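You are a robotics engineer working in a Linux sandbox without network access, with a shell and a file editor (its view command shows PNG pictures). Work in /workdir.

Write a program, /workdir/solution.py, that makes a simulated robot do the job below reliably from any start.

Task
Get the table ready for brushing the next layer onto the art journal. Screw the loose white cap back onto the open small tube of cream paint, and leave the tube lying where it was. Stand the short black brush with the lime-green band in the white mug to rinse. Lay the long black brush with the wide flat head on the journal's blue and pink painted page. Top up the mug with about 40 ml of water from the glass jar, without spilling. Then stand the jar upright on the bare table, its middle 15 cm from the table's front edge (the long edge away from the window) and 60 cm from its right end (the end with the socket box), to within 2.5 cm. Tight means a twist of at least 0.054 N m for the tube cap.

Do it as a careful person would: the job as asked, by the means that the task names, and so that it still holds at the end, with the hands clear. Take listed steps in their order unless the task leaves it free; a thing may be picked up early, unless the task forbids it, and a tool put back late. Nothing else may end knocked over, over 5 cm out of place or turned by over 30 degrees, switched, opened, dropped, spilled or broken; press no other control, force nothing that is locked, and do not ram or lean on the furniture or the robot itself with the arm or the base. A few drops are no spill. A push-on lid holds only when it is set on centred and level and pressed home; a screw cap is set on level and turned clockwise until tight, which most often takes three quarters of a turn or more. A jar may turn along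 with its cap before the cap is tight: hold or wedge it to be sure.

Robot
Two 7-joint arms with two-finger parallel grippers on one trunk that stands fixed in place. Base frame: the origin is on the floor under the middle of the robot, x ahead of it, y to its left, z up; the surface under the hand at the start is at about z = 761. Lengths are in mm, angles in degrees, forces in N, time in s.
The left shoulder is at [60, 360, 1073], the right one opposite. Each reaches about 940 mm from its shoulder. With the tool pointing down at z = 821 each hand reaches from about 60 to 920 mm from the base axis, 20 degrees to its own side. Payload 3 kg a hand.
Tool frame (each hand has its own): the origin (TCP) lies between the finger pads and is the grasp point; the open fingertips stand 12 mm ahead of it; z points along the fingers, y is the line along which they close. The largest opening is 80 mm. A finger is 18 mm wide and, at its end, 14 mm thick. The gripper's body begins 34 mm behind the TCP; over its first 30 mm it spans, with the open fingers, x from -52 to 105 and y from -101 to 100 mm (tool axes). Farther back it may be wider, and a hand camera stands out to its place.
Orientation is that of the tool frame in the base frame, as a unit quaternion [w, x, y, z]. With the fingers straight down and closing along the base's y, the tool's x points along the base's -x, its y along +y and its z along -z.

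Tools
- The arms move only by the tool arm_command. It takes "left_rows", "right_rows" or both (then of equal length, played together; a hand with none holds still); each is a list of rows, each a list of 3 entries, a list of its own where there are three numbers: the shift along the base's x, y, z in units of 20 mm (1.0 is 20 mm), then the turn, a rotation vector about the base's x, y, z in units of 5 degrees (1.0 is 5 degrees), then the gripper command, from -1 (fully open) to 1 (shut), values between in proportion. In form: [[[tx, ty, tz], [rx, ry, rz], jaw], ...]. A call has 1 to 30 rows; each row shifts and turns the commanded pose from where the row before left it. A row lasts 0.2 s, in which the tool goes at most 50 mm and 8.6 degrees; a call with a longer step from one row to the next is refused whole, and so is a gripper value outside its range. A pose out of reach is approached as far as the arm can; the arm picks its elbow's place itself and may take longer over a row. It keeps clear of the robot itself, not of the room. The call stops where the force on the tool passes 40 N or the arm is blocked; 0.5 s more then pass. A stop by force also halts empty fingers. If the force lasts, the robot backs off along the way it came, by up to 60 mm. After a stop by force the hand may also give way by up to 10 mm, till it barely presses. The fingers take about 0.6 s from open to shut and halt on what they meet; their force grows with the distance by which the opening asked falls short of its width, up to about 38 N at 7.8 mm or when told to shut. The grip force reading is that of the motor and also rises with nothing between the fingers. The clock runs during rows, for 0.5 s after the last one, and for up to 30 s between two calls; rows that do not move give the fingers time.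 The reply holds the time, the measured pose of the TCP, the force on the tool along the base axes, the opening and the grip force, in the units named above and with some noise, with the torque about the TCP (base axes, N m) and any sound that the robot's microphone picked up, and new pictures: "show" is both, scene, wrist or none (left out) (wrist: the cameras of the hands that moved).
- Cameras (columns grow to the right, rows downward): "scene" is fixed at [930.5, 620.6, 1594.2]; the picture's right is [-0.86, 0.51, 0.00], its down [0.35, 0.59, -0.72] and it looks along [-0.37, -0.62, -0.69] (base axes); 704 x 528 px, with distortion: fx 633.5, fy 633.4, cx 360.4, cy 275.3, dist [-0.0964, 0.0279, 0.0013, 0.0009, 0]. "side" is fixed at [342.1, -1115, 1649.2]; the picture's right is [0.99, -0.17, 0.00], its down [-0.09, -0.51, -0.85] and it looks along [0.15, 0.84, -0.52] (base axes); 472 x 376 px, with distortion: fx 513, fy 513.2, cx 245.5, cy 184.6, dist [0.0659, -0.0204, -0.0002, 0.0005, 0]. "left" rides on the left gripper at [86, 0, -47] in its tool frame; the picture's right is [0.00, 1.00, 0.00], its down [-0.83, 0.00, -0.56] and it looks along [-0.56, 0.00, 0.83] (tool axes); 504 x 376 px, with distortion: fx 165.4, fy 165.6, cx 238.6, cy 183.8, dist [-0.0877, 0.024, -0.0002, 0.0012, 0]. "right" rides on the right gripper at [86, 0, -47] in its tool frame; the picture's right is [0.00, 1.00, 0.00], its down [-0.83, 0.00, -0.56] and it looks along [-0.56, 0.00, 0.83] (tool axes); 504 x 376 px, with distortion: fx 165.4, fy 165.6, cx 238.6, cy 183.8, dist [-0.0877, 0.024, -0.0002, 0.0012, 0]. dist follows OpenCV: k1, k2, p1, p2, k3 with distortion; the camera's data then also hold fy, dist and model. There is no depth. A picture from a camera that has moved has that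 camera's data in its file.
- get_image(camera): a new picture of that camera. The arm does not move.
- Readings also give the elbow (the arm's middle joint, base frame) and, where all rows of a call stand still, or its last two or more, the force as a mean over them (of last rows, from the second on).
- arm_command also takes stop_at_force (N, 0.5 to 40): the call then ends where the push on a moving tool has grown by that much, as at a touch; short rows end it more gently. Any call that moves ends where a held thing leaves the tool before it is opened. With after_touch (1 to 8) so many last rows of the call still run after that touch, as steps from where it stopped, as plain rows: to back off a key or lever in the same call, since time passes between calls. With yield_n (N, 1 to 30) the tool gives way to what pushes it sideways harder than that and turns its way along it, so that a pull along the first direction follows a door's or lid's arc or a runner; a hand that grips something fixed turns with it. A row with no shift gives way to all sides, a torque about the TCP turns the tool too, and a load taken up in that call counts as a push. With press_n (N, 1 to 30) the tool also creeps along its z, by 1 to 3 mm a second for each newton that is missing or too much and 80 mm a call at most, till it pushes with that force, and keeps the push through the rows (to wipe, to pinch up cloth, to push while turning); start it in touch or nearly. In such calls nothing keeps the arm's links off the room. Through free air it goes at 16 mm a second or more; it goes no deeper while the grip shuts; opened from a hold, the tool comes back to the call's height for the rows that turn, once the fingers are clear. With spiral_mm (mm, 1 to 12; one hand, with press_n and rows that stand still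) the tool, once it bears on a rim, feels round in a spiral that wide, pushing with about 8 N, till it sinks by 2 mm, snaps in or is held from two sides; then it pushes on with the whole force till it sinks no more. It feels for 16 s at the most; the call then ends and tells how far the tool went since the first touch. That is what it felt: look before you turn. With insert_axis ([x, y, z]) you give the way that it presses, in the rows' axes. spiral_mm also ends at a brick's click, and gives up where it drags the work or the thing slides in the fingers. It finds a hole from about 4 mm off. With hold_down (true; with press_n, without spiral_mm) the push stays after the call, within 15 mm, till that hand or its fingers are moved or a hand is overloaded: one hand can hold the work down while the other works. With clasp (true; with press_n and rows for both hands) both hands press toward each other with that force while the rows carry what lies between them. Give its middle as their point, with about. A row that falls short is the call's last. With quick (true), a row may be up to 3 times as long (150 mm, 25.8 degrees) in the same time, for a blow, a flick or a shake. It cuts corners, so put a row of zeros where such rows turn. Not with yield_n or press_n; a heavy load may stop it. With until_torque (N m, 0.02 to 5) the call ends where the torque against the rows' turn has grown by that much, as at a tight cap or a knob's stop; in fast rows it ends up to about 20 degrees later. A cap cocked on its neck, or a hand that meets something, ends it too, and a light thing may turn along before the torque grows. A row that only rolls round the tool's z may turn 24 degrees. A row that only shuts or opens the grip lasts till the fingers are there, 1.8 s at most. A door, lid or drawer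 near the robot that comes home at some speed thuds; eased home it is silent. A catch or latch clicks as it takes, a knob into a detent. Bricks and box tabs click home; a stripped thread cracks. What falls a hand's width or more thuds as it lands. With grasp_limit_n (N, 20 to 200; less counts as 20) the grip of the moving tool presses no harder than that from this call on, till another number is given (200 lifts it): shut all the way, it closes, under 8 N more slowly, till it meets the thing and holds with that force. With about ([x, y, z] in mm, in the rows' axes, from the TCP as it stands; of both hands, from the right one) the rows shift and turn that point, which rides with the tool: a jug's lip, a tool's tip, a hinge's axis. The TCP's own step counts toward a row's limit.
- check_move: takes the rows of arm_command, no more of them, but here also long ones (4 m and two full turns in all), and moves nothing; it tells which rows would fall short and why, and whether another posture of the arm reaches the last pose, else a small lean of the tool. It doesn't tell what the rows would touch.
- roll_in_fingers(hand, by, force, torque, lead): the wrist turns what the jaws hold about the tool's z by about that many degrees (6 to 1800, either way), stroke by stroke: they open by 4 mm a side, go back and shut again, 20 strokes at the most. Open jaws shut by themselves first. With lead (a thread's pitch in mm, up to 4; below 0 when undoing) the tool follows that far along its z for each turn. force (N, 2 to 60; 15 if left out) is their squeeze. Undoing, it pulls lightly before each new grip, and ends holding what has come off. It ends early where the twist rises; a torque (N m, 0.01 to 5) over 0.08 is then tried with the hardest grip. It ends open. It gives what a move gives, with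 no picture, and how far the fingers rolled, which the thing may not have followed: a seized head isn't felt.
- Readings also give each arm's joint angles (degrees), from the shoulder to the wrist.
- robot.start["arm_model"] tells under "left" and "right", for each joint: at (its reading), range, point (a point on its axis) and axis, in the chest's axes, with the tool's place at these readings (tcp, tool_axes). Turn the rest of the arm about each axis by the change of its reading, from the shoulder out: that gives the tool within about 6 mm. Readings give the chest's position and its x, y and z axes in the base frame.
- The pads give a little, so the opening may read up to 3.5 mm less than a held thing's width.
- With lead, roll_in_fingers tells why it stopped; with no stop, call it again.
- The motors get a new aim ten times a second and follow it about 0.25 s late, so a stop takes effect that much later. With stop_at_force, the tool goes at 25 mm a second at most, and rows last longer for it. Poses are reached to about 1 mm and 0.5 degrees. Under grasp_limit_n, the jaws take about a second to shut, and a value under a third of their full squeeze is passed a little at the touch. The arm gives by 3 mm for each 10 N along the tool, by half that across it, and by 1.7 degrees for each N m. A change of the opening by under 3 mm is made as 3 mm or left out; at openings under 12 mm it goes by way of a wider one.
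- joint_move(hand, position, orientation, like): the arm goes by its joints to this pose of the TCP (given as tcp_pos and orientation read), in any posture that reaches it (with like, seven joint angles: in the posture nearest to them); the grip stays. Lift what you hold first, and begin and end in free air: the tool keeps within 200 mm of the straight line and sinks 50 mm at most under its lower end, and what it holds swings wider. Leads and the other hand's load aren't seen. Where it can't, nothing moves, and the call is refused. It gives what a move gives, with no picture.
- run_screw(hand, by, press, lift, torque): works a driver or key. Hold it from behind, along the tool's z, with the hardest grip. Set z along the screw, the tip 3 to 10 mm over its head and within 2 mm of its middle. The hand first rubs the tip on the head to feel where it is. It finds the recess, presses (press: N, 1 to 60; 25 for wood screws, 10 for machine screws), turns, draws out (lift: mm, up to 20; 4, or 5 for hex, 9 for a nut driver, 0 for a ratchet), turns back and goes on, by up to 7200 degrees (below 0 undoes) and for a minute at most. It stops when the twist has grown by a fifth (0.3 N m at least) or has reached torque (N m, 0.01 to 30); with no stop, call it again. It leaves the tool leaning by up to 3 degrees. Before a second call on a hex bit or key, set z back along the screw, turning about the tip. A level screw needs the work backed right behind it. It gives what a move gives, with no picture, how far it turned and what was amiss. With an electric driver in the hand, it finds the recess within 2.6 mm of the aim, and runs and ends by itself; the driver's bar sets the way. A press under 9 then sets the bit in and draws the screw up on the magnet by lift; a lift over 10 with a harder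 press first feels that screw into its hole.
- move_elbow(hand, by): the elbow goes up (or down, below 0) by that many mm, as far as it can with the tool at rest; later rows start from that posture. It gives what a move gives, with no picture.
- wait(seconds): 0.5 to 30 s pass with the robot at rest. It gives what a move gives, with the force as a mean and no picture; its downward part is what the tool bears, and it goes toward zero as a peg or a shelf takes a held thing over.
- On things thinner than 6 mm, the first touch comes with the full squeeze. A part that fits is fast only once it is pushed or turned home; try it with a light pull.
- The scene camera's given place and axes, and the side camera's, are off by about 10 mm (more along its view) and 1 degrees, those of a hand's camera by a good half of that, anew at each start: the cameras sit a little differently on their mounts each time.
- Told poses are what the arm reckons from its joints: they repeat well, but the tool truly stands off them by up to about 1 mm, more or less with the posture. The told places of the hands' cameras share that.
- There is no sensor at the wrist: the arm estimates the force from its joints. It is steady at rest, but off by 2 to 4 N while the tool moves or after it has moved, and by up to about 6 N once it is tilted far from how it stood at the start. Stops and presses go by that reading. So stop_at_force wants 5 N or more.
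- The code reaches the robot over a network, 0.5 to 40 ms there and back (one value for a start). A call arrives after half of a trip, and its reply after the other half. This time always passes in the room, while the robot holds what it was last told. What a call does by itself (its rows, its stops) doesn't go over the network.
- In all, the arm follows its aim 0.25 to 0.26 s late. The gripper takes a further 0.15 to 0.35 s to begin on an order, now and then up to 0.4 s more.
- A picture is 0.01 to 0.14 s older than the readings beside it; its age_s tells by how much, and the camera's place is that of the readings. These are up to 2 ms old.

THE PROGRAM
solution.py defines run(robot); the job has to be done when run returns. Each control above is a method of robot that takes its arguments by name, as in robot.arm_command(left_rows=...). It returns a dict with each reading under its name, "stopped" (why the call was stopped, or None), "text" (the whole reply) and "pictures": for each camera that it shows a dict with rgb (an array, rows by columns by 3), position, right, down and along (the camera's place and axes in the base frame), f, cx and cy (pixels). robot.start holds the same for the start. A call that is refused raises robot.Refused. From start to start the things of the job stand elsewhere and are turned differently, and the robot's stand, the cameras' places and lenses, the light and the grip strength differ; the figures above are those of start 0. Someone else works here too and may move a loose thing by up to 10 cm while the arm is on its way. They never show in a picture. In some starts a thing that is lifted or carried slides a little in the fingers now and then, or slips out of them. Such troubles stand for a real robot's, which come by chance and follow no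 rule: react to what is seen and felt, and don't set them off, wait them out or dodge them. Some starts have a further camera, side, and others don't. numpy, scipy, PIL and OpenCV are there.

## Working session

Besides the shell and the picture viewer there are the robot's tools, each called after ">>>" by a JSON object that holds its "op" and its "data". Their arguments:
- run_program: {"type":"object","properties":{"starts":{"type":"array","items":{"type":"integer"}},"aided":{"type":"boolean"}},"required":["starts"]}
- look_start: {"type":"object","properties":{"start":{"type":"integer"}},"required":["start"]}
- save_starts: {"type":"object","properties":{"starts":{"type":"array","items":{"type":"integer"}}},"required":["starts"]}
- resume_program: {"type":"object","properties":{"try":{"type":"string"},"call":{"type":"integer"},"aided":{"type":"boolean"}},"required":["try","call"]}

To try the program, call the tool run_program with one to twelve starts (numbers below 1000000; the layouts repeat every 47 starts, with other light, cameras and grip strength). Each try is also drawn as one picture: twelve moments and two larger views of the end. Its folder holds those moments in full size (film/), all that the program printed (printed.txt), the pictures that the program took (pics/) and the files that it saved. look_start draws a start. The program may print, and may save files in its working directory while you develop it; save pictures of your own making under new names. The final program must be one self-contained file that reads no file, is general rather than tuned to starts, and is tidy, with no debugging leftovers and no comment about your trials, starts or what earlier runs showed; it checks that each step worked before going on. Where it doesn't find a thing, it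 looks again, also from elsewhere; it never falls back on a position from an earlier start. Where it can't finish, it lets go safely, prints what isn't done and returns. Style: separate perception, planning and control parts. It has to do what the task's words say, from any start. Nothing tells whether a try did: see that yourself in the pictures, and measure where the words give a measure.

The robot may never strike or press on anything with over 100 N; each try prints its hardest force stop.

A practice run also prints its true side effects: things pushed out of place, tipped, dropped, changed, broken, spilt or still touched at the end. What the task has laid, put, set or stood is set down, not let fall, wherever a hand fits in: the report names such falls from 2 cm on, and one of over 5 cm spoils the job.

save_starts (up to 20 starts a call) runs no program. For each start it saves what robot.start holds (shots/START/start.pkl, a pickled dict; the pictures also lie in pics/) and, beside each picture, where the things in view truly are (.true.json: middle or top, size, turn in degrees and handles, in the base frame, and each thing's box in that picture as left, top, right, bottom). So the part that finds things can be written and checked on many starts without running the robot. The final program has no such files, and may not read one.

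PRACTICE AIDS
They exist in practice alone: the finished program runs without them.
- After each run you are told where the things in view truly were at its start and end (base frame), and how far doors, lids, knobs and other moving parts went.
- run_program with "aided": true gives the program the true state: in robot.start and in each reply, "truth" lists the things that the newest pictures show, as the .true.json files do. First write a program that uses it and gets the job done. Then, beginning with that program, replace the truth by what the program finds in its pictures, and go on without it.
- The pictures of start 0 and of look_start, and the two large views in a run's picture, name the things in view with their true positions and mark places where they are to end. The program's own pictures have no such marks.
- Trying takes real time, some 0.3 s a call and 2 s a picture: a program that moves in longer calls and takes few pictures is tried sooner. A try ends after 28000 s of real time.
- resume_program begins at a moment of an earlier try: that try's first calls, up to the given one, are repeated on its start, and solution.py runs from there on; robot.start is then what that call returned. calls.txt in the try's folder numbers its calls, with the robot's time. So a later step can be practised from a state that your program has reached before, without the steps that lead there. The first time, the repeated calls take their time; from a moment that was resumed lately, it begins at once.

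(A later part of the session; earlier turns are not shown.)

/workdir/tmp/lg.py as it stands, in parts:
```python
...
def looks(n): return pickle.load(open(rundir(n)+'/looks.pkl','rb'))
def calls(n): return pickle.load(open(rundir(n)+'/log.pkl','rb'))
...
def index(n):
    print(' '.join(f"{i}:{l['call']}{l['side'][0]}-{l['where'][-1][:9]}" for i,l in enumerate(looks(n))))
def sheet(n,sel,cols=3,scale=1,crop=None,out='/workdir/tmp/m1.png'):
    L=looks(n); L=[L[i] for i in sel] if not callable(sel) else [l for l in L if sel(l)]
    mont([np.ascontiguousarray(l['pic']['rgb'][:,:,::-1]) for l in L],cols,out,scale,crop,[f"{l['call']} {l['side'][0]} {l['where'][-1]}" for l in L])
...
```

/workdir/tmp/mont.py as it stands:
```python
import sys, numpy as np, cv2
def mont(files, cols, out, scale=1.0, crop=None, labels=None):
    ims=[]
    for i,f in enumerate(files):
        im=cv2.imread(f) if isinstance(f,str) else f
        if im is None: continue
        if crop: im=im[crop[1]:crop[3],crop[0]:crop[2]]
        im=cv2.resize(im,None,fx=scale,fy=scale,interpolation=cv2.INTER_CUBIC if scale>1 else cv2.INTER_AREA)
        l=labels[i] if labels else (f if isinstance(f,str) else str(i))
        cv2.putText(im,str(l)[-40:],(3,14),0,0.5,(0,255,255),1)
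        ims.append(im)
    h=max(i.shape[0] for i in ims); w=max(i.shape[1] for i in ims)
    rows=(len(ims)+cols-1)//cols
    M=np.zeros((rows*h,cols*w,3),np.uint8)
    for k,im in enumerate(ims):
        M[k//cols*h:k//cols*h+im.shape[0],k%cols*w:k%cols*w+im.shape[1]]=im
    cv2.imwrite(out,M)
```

>>> {"op": "run_program", "data": {"starts": [2,4,8,18], "aided": true}}

```text
start 2: the program ran to its end; ended at 77 s after 56 calls; force stops 0; side effects: none; picture: runs/014_start2/film.png
truly, at the start (base frame, mm): small cream paint tube middle [430.0, 130.0, 772.0], turned -90.0 degrees; lime-banded brush middle [638.0, -21.0, 766.0], turned 1.0 degrees; rinsing mug middle [874.0, -20.0, 810.0], turned -89.0 degrees; wide flat brush middle [534.0, -258.0, 767.0], turned 52.0 degrees; art journal middle [667.0, 72.0, 766.0], turned -89.0 degrees; water jar middle [689.0, -269.0, 825.0], turned 54.0 degrees; table front top [345.0, 50.0, 760.0], turned -90.0 degrees; clip lever middle [670.0, 151.0, 777.0], turned to -1.5 degrees (shut -31.0, open 30.0); bulldog clip middle [669.0, 160.0, 769.0], turned -89.0 degrees; painted page middle [667.0, 73.0, 771.0], turned to -0.0 degrees (shut 0.0, open 180.0); large pink paint tube middle [682.0, 237.0, 774.0], turned -82.0 degrees; tube cap middle [743.0, 208.0, 779.0], turned 100.0 degrees; pink grid ruler middle [524.0, 179.0, 762.0], turned -91.0 degrees; large peach paint tube middle [686.0, 290.0, 774.0], turned -90.0 degrees; nozzle cap middle [774.0, 251.0, 783.0], turned -82.0 degrees; small red paint tube middle [808.0, 220.0, 770.0], turned 100.0 degrees
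truly, at the end (base frame, mm): small cream paint tube middle [430.0, 130.0, 772.0], turned -90.0 degrees; lime-banded brush middle [638.0, -21.0, 766.0], turned 1.0 degrees; rinsing mug middle [874.0, -20.0, 810.0], turned -89.0 degrees; wide flat brush middle [534.0, -258.0, 767.0], turned 52.0 degrees; art journal middle [667.0, 72.0, 766.0], turned -89.0 degrees; water jar middle [365.0, -200.0, 824.0], turned 21.0 degrees; table front top [345.0, 50.0, 760.0], turned -90.0 degrees; tube cap middle [400.0, -10.0, 769.0], turned -90.0 degrees; cream paint dab middle [589.0, -112.0, 765.0], slid to -0.0 (shut 0.0, open 1.0); wide flat brush bristles middle [606.0, -168.0, 766.0], turned to 0.1 degrees (shut -45.0, open 45.0); peach paint dab middle [615.0, -118.0, 765.0], slid to -0.0 (shut 0.0, open 1.0); pink paint dab middle [636.0, -121.0, 765.0], slid to -0.0 (shut 0.0, open 1.0); white canvas board middle [562.0, 580.0, 761.0], turned -87.0 degrees; paint palette middle [659.0, -106.0, 762.0], turned -92.0 degrees; red paint dab middle [663.0, -121.0, 765.0], slid to -0.0 (shut 0.0, open 1.0)
truly, parts that move: clip lever turns from -31 (shut) to 30 (open) degrees: -1.5 at the start, -31 to -1.5 on the way, -31 at the end; painted page turns from 0 (shut) to 180 (open) degrees: -0 at the start, -0 to -0 on the way, -0 at the end; lime-banded brush bristles turns from -45 (shut) to 45 (open) degrees: 0.1 at the start, 0.1 to 0.1 on the way, 0.1 at the end; cream paint dab slides from 0 (shut) to 1 (open) mm: -0 at the start, -0 to -0 on the way, -0 at the end; peach paint dab slides from 0 (shut) to 1 (open) mm: -0 at the start, -0 to -0 on the way, -0 at the end; pink paint dab slides from 0 (shut) to 1 (open) mm: -0 at the start, -0 to -0 on the way, -0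 at the end; heat tool switch slides from 0 (shut) to 12 (open) mm: 0 at the start, 0 to 0 on the way, 0 at the end; wide flat brush bristles turns from -45 (shut) to 45 (open) degrees: 0.1 at the start, 0.1 to 0.1 on the way, 0.1 at the end
pour right [ 90.   1. -30.  30.] 0.0 34.0 199 56.5 None
set 5.8
cpu 8

start 4: the program ran to its end; ended at 81 s after 57 calls; force stops 0; side effects: none; picture: runs/014_start4/film.png
truly, at the start (base frame, mm): small cream paint tube middle [430.0, 180.0, 772.0], turned -90.0 degrees; lime-banded brush middle [638.0, 29.0, 766.0], turned 1.0 degrees; rinsing mug middle [882.0, 26.0, 810.0], turned 77.0 degrees; wide flat brush middle [872.0, -191.0, 767.0], turned 162.0 degrees; art journal middle [667.0, 122.0, 766.0], turned -89.0 degrees; water jar middle [638.0, -153.0, 825.0], turned 85.0 degrees; table front top [345.0, 100.0, 760.0], turned -90.0 degrees; pink grid ruler middle [524.0, 229.0, 762.0], turned -91.0 degrees; clip lever middle [670.0, 201.0, 777.0], turned to -1.5 degrees (shut -31.0, open 30.0); bulldog clip middle [669.0, 210.0, 769.0], turned -89.0 degrees; ribbon offcut middle [573.0, 371.0, 762.0], its own corners [[555.0, 388.0, 762.0], [579.0, 349.0, 762.0], [591.0, 355.0, 762.0], [568.0, 393.0, 762.0]], 100% lying open; painted page middle [667.0, 122.0, 771.0], turned to -0.0 degrees (shut 0.0, open 180.0); large pink paint tube middle [682.0, 287.0, 774.0], turned -82.0 degrees; tube cap middle [400.0, 40.0, 769.0], turned -90.0 degrees; large peach paint tube middle [686.0, 340.0, 774.0], turned -90.0 degrees; tube cap middle [743.0, 258.0, 779.0], turned 100.0 degrees
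truly, at the end (base frame, mm): small cream paint tube middle [430.0, 180.0, 772.0], turned -90.0 degrees; lime-banded brush middle [638.0, 29.0, 766.0], turned 1.0 degrees; rinsing mug middle [882.0, 26.0, 810.0], turned 77.0 degrees; wide flat brush middle [872.0, -191.0, 767.0], turned 162.0 degrees; art journal middle [667.0, 122.0, 766.0], turned -89.0 degrees; water jar middle [364.0, -150.0, 824.0], turned 55.0 degrees; table front top [345.0, 100.0, 760.0], turned -90.0 degrees; tube cap middle [400.0, 40.0, 769.0], turned -90.0 degrees; cream paint dab middle [589.0, -62.0, 765.0], slid to -0.0 (shut 0.0, open 1.0); peach paint dab middle [615.0, -68.0, 765.0], slid to -0.0 (shut 0.0, open 1.0); pink paint dab middle [636.0, -71.0, 765.0], slid to -0.0 (shut 0.0, open 1.0); white canvas board middle [562.0, 630.0, 761.0], turned -87.0 degrees; paint palette middle [659.0, -56.0, 762.0], turned -92.0 degrees; red paint dab middle [663.0, -71.0, 765.0], slid to -0.0 (shut 0.0, open 1.0); ribbon offcut middle [573.0, 371.0, 762.0], its own corners [[555.0, 388.0, 762.0], [579.0, 349.0, 762.0], [591.0, 355.0, 762.0], [568.0, 393.0, 762.0]], 100% lying open
truly, parts that move: clip lever turns from -31 (shut) to 30 (open) degrees: -1.5 at the start, -1.5 to -1.5 on the way, -1.5 at the end; painted page turns from 0 (shut) to 180 (open) degrees: -0 at the start, -0 to -0 on the way, -0 at the end; cream paint dab slides from 0 (shut) to 1 (open) mm: -0 at the start, -0 to -0 on the way, -0 at the end; peach paint dab slides from 0 (shut) to 1 (open) mm: -0 at the start, -0 to -0 on the way, -0 at the end; lime-banded brush bristles turns from -45 (shut) to 45 (open) degrees: 0.1 at the start, 0.1 to 0.1 on the way, 0.1 at the end; pink paint dab slides from 0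 (shut) to 1 (open) mm: -0 at the start, -0 to -0 on the way, -0 at the end; red paint dab slides from 0 (shut) to 1 (open) mm: -0 at the start, -0 to -0 on the way, -0 at the end; wide flat brush bristles turns from -45 (shut) to 45 (open) degrees: 0.1 at the start, 0.1 to 0.1 on the way, 0.1 at the end
pour right [ 90.  -1. -15.  30.] -0.0 34.0 199 56.5 None
set 5.1
cpu 6

start 8: the program ran to its end; ended at 79 s after 57 calls; force stops 0; side effects: none; picture: runs/014_start8/film.png
truly, at the start (base frame, mm): small cream paint tube middle [430.0, 130.0, 772.0], turned -90.0 degrees; lime-banded brush middle [709.0, -34.0, 766.0], turned 2.0 degrees; rinsing mug middle [894.0, -96.0, 810.0], turned 19.0 degrees; wide flat brush middle [615.0, -257.0, 767.0], turned -21.0 degrees; art journal middle [667.0, 72.0, 766.0], turned -89.0 degrees; water jar middle [772.0, -284.0, 825.0], turned 96.0 degrees; table front top [345.0, 50.0, 760.0], turned -90.0 degrees; heat tool switch middle [736.0, -421.0, 816.0], slid to 0.0 (shut 0.0, open 12.0); cream paint dab middle [589.0, -112.0, 765.0], slid to -0.0 (shut 0.0, open 1.0); peach paint dab middle [615.0, -118.0, 765.0], slid to -0.0 (shut 0.0, open 1.0); wide flat brush bristles middle [723.0, -297.0, 766.0], turned to -0.3 degrees (shut -45.0, open 45.0); pink paint dab middle [636.0, -121.0, 765.0], slid to -0.0 (shut 0.0, open 1.0); clip lever middle [670.0, 151.0, 777.0], turned to -1.5 degrees (shut -31.0, open 30.0); pink grid ruler middle [524.0, 179.0, 762.0], turned -91.0 degrees; red paint dab middle [663.0, -121.0, 765.0], slid to -0.0 (shut 0.0, open 1.0); painted page middle [667.0, 73.0, 771.0], turned to -0.0 degrees (shut 0.0, open 180.0)
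truly, at the end (base frame, mm): small cream paint tube middle [430.0, 130.0, 772.0], turned -90.0 degrees; lime-banded brush middle [709.0, -34.0, 766.0], turned 2.0 degrees; rinsing mug middle [894.0, -96.0, 810.0], turned 19.0 degrees; wide flat brush middle [615.0, -256.0, 767.0], turned -21.0 degrees; art journal middle [667.0, 72.0, 766.0], turned -89.0 degrees; water jar middle [366.0, -199.0, 824.0], turned 65.0 degrees; table front top [345.0, 50.0, 760.0], turned -90.0 degrees; tube cap middle [400.0, -10.0, 769.0], turned -90.0 degrees; cream paint dab middle [589.0, -112.0, 765.0], slid to -0.0 (shut 0.0, open 1.0); peach paint dab middle [615.0, -118.0, 765.0], slid to -0.0 (shut 0.0, open 1.0); pink paint dab middle [636.0, -121.0, 765.0], slid to -0.0 (shut 0.0, open 1.0); white canvas board middle [562.0, 580.0, 761.0], turned -87.0 degrees; paint palette middle [659.0, -106.0, 762.0], turned -92.0 degrees; red paint dab middle [663.0, -121.0, 765.0], slid to -0.0 (shut 0.0, open 1.0)
truly, parts that move: heat tool switch slides from 0 (shut) to 12 (open) mm: 0 at the start, 0 to 0 on the way, 0 at the end; cream paint dab slides from 0 (shut) to 1 (open) mm: -0 at the start, -0 to -0 on the way, -0 at the end; peach paint dab slides from 0 (shut) to 1 (open) mm: -0 at the start, -0 to -0 on the way, -0 at the end; wide flat brush bristles turns from -45 (shut) to 45 (open) degrees: -0.3 at the start, -0.3 to 0.1 on the way, 0.1 at the end; pink paint dab slides from 0 (shut) to 1 (open) mm: -0 at the start, -0 to -0 on the way, -0 at the end; clip lever turns from -31 (shut) to 30 (open) degrees: -1.5 at the start, -31 to -1.5 on the way, -31 at the end; red paint dab slides from 0 (shut) to 1 (open) mm: -0 at the start, -0 to -0 on the way, -0 at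 the end; painted page turns from 0 (shut) to 180 (open) degrees: -0 at the start, -0 to -0 on the way, -0 at the end
pour right [ 76.  -1. -15.  30.] -12.0 34.0 199 56.5 None
set 5.8
cpu 3

start 18: the program ran to its end; ended at 74 s after 57 calls; force stops 0; side effects: none; picture: runs/014_start18/film.png
truly, at the start (base frame, mm): small cream paint tube middle [480.0, 80.0, 772.0], turned -90.0 degrees; lime-banded brush middle [662.0, -235.0, 766.0], turned -10.0 degrees; rinsing mug middle [883.0, -95.0, 810.0], turned -100.0 degrees; wide flat brush middle [876.0, -301.0, 767.0], turned -170.0 degrees; art journal middle [717.0, 22.0, 766.0], turned -89.0 degrees; water jar middle [867.0, -190.0, 825.0], turned -112.0 degrees; table front top [395.0, 0.0, 760.0], turned -90.0 degrees; ribbon offcut middle [623.0, 271.0, 762.0], its own corners [[605.0, 288.0, 762.0], [628.0, 250.0, 762.0], [641.0, 255.0, 762.0], [618.0, 293.0, 762.0]], 100% lying open; large peach paint tube middle [736.0, 240.0, 774.0], turned -90.0 degrees; large pink paint tube middle [732.0, 187.0, 774.0], turned -82.0 degrees; clip lever middle [720.0, 101.0, 777.0], turned to -1.5 degrees (shut -31.0, open 30.0); pink grid ruler middle [574.0, 129.0, 762.0], turned -91.0 degrees; tube cap middle [793.0, 158.0, 779.0], turned 100.0 degrees; bulldog clip middle [719.0, 110.0, 769.0], turned -89.0 degrees; nozzle cap middle [824.0, 201.0, 783.0], turned -82.0 degrees; nozzle cap middle [830.0, 240.0, 783.0], turned -90.0 degrees
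truly, at the end (base frame, mm): small cream paint tube middle [480.0, 80.0, 772.0], turned -90.0 degrees; lime-banded brush middle [662.0, -235.0, 766.0], turned -10.0 degrees; rinsing mug middle [883.0, -95.0, 810.0], turned -100.0 degrees; wide flat brush middle [876.0, -301.0, 767.0], turned -170.0 degrees; art journal middle [717.0, 22.0, 766.0], turned -89.0 degrees; water jar middle [414.0, -249.0, 824.0], turned -69.0 degrees; table front top [395.0, 0.0, 760.0], turned -90.0 degrees; tube cap middle [450.0, -60.0, 769.0], turned -90.0 degrees; cream paint dab middle [639.0, -162.0, 765.0], slid to -0.0 (shut 0.0, open 1.0); peach paint dab middle [665.0, -168.0, 765.0], slid to -0.0 (shut 0.0, open 1.0); pink paint dab middle [686.0, -171.0, 765.0], slid to -0.0 (shut 0.0, open 1.0); red paint dab middle [713.0, -171.0, 765.0], slid to -0.0 (shut 0.0, open 1.0); paint palette middle [709.0, -156.0, 762.0], turned -92.0 degrees; lime-banded brush bristles middle [747.0, -250.0, 765.0], turned to 0.1 degrees (shut -45.0, open 45.0); wide flat brush bristles middle [763.0, -322.0, 766.0], turned to 0.1 degrees (shut -45.0, open 45.0); white canvas board middle [612.0, 530.0, 761.0], turned -87.0 degrees
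truly, parts that move: clip lever turns from -31 (shut) to 30 (open) degrees: -1.5 at the start, -31 to -1.5 on the way, -31 at the end; painted page turns from 0 (shut) to 180 (open) degrees: -0 at the start, -0 to -0 on the way, -0 at the end; cream paint dab slides from 0 (shut) to 1 (open) mm: -0 at the start, -0 to -0 on the way, -0 at the end; lime-banded brush bristles turns from -45 (shut) to 45 (open) degrees: 0.1 at the start, 0.1 to 0.1 on the way, 0.1 at the end; red paint dab slides from 0 (shut) to 1 (open) mm: -0 at the start, -0 to -0 on the way, -0 at the end; wide flat brush bristles turns from -45 (shut) to 45 (open) degrees: 0.1 at the start, 0.1 to 0.1 on the way, 0.1 at the end; pink paint dab slides from 0 (shut) to 1 (open) mm: -0 at the start, -0 to -0 on the way, -0 at the end; peach paint dab slides from 0 (shut) to 1 (open) mm: -0 at the start, -0 to -0 on the way, -0 at the end
pour right [90.  1. 30. 30.] 0.0 34.0 199 56.5 None
set 4.9
cpu 4
```

```bash
cd /workdir/tmp; python -c "
from lg import *
index('14_2')
sheet('14_2',[1,2,3,5,7,8,9,10,11,14,15,13],3)"
```

```text
0:4l-_run 1:10r-close_in 2:13r-close_in 3:16r-pour_and_ 4:20r-pour_and_ 5:23r-pour_and_ 6:26r-pour_and_ 7:29r-pour_and_ 8:32r-pour_and_ 9:35r-pour_and_ 10:38r-pour_and_ 11:41r-pour_and_ 12:44r-pour_and_ 13:48r-pour_and_ 14:52r-pour_and_ 15:55r-pour_and_
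```

View /workdir/tmp/m1.png

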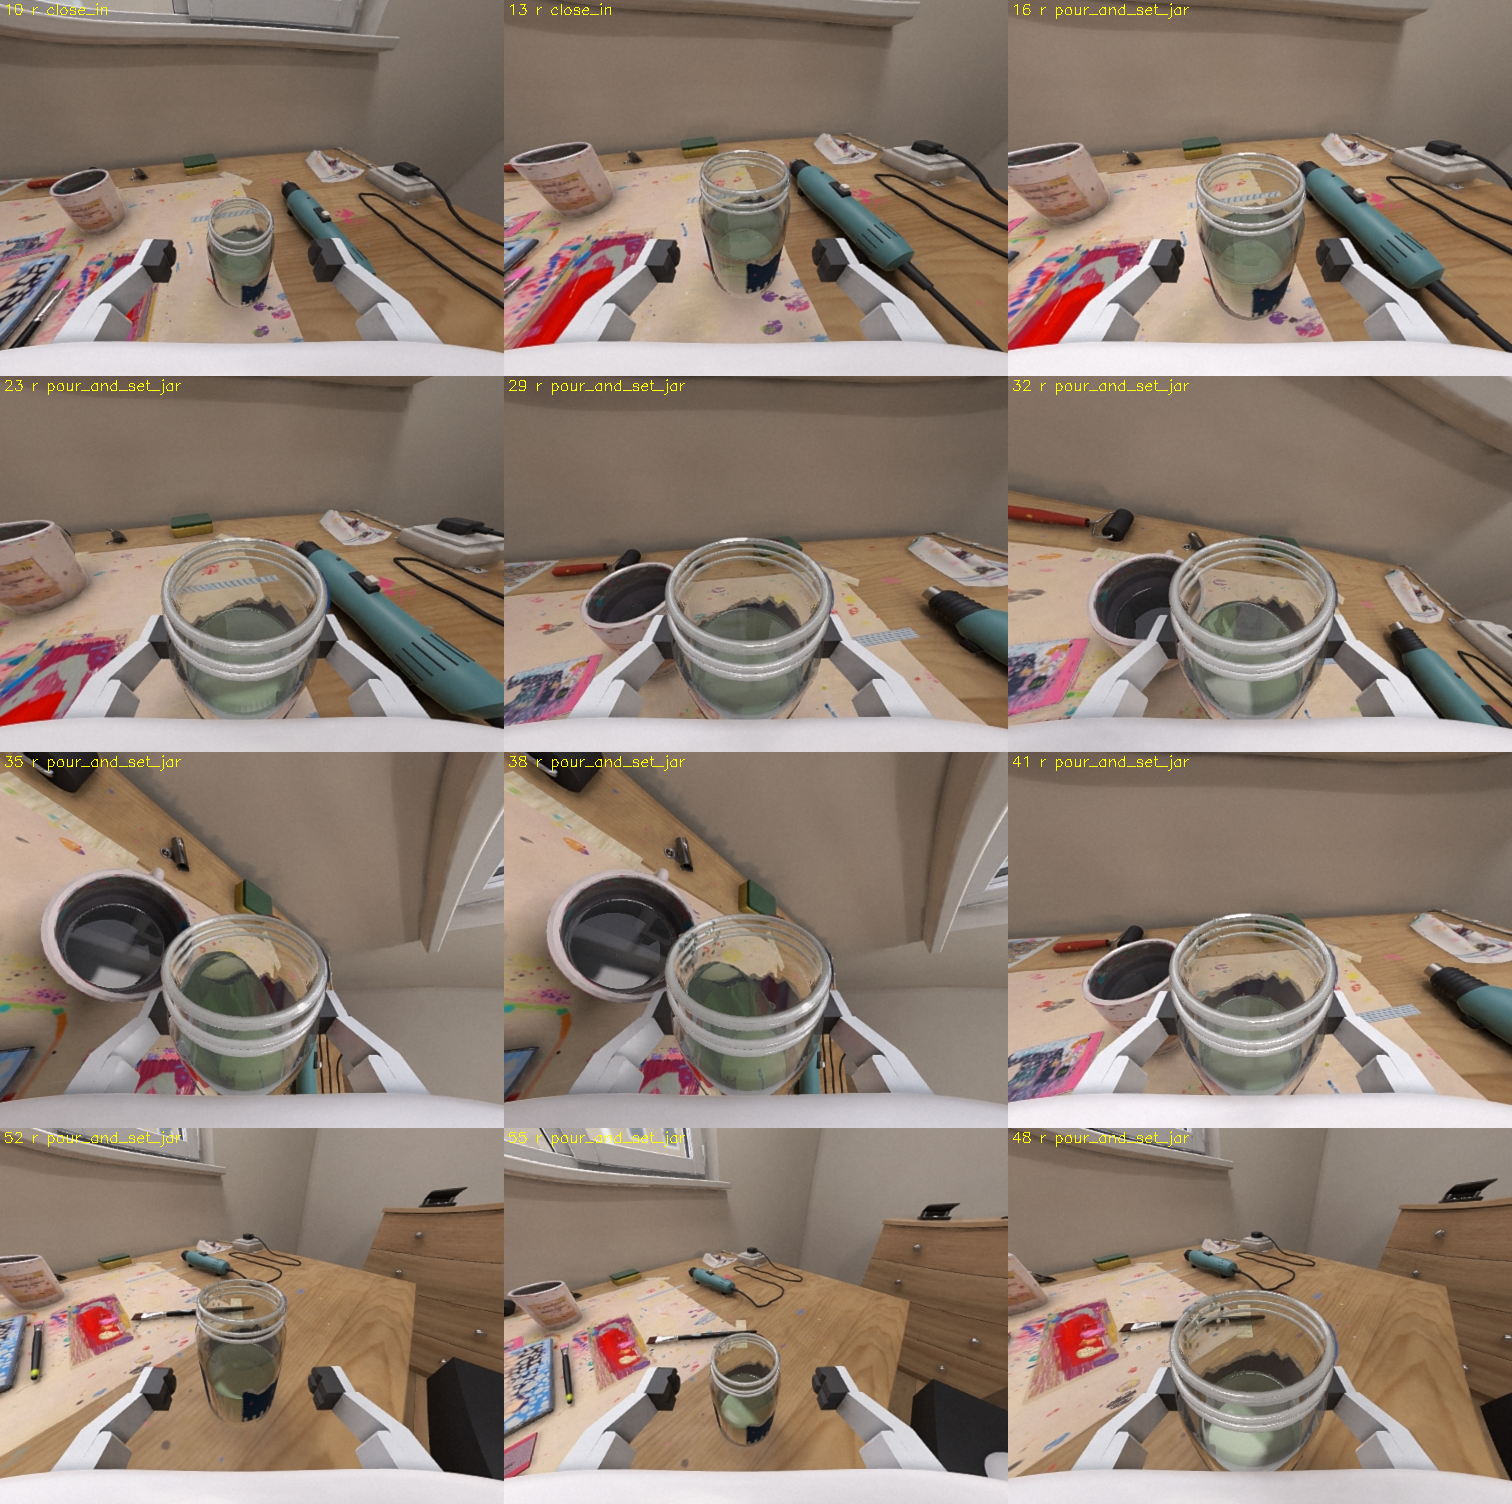

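```bash
cd /workdir/tmp; python -c "
from lg import *
index('13_1')
sheet('13_1',[11,12,13,14,15,17,18,19,20,21,23,25],3)"
```

```text
0:5l-survey 1:8l-survey 2:11l-survey 3:14l-survey 4:19l-survey 5:25r-survey 6:28r-survey 7:31r-survey 8:34r-survey 9:37r-survey 10:42r-survey 11:48r-close_in 12:51r-close_in 13:60r-screw_cap 14:67l-close_in 15:70l-close_in 16:79l-screw_cap 17:83l-screw_cap 18:87r-screw_cap 19:90r-screw_cap 20:93r-screw_cap 21:103r-screw_cap 22:109l-screw_cap 23:115l-screw_cap 24:122r-close_in 25:125r-close_in 26:138r-fetch_bru 27:143r-close_in 28:150r-stand_sho 29:154r-stand_sho 30:157r-stand_sho 31:163r-close_in 32:166r-close_in 33:174r-fetch_bru 34:179r-lay_down 35:185r-lay_down 36:191r-close_in 37:194r-close_in 38:200r-pour_and_ 39:205r-pour_and_ 40:208r-pour_and_ 41:211r-pour_and_ 42:214r-pour_and_ 43:217r-pour_and_ 44:223r-pour_and_ 45:226r-pour_and_ 46:231r-pour_and_ 47:237r-pour_and_ 48:240r-pour_and_
```

View /workdir/tmp/m1.png

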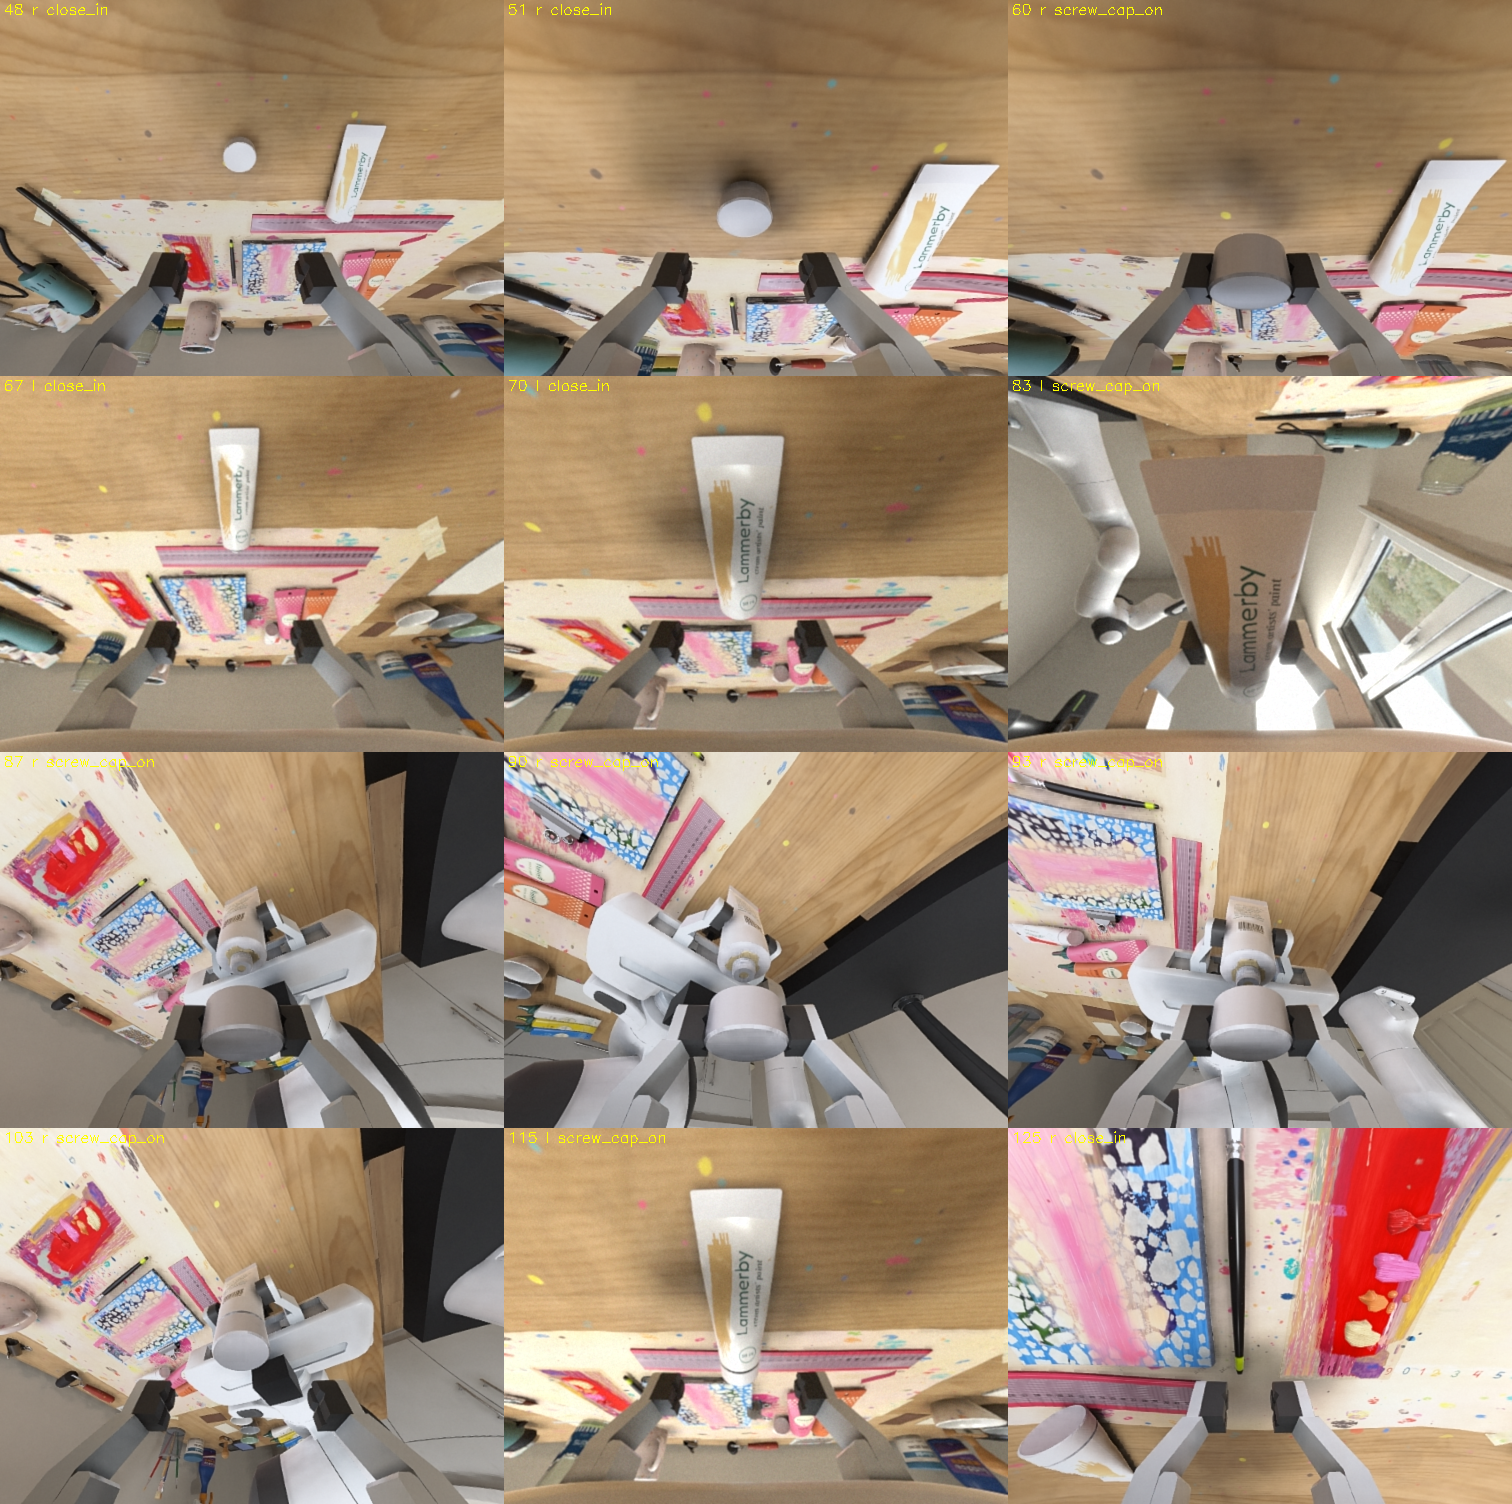

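```bash
cd /workdir/tmp; python -c "
from lg import *
L=looks('13_1'); M=looks('13_4'); index('13_4')
ims=[L[i] for i in (26,27,28,29,30,31,32,33,35)]+[M[i] for i in (27,29,30)]
mont([np.ascontiguousarray(l['pic']['rgb'][:,:,::-1]) for l in ims],3,'/workdir/tmp/m1.png',1,None,[str(l['call']) for l in ims])"
```

```text
0:5l-survey 1:8l-survey 2:11l-survey 3:14l-survey 4:19l-survey 5:25r-survey 6:28r-survey 7:31r-survey 8:34r-survey 9:37r-survey 10:42r-survey 11:48r-close_in 12:51r-close_in 13:57r-screw_cap 14:64l-close_in 15:67l-close_in 16:76l-screw_cap 17:80l-screw_cap 18:84r-screw_cap 19:87r-screw_cap 20:90r-screw_cap 21:100r-screw_cap 22:106l-screw_cap 23:112l-screw_cap 24:119r-close_in 25:122r-close_in 26:133r-fetch_bru 27:138r-close_in 28:145r-stand_sho 29:149r-stand_sho 30:152r-stand_sho 31:158r-close_in 32:161r-close_in 33:169r-fetch_bru 34:174r-lay_down 35:180r-lay_down 36:187l-close_in 37:190l-close_in 38:196l-pour_and_ 39:203l-pour_and_ 40:206l-pour_and_ 41:209l-pour_and_ 42:212l-pour_and_ 43:215l-pour_and_ 44:221l-pour_and_ 45:224l-pour_and_ 46:229l-pour_and_ 47:235l-pour_and_ 48:238l-pour_and_
```

View /workdir/tmp/m1.png

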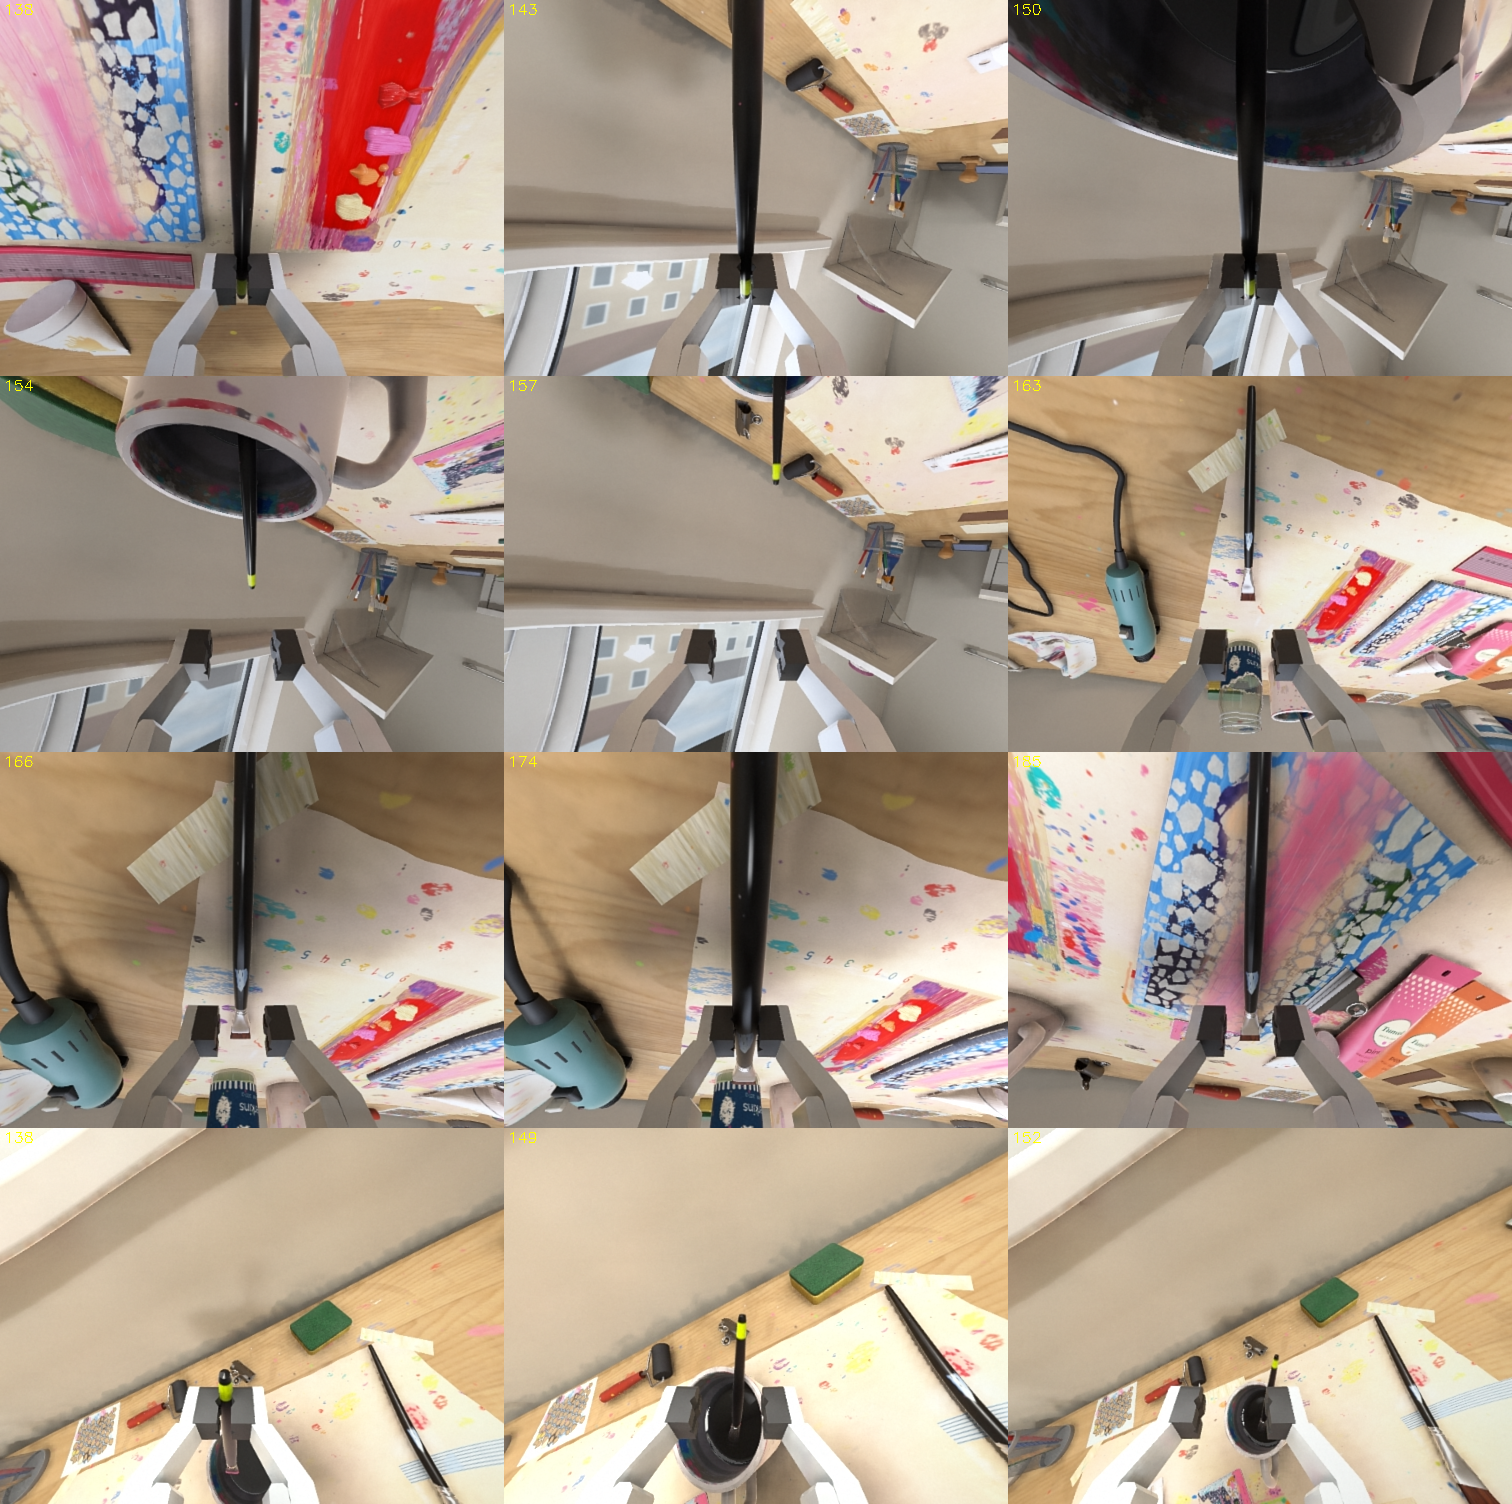

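```bash
cd /workdir/tmp; python -c "
from lg import *
np.set_printoptions(suppress=True,precision=1,linewidth=200)
E=[];out=[]
for n in ('13_1','13_2','13_4'):
  for s in ('left','right'):
    aim=None; prev=None
    for c,name,k,r in calls(n):
        if name=='joint_move' and k['hand']==s: aim=np.array(k['position']); prev=None
        elif name=='arm_command' and s+'_rows' in k and aim is not None:
            d=np.sum([x[0] for x in k[s+'_rows']],0)*20
            if r['stopped'] or 'press_n' in k: aim=None; continue
            aim=aim+d; e=np.array(r[s+'_tcp_pos'])-aim
            if prev is not None and np.linalg.norm(d)>0: E.append((*prev,*e,np.linalg.norm(d),'stop_at_force' in k))
            if n=='13_1' and 116<c<140: print(c,d,e,'F' if 'stop_at_force' in k else '')
            prev=e
        elif name=='roll_in_fingers': aim=None
E=np.array(E); E=E[np.abs(E[:,:6]).max(1)<3]
for m,t in ((E[:,6]<4,'small'),((E[:,6]>=4)&(E[:,7]==0),'large'),(E[:,7]==1,'feel')):
    print(t,m.sum(),E[m,3:6].mean(0),E[m,3:6].std(0).round(2),[round(np.corrcoef(E[m,i],E[m,i+3])[0,1],2) for i in range(3)])
"
```

```text
119 [0 0 0] [ 0.6  0.5 -0.2] 
120 [  -0.6   -0.5 -185.4] [ 0.5  0.2 -1. ] 
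123 [ -0.1   0.  -89.8] [-0.2 -0.  -0.2] 
126 [  0.8   0.4 -23.3] [-0.5  0.1  0.5] 
127 [ 0.3 -0.1 -0.6] [-0.9 -0.2  0.3] 
128 [0.3 0.3 0.2] [-0.2  0.2 -0.1] 
small 60 [-0.   0.1  0.1] [0.5 0.6 0.4] [np.float64(0.63), np.float64(0.54), np.float64(0.21)]
large 145 [ 0.   0.  -0.1] [0.6 0.6 0.6] [np.float64(0.45), np.float64(0.47), np.float64(0.34)]
feel 36 [0.1 0.2 0.2] [0.5 0.6 0.7] [np.float64(0.62), np.float64(0.65), np.float64(0.47)]
```

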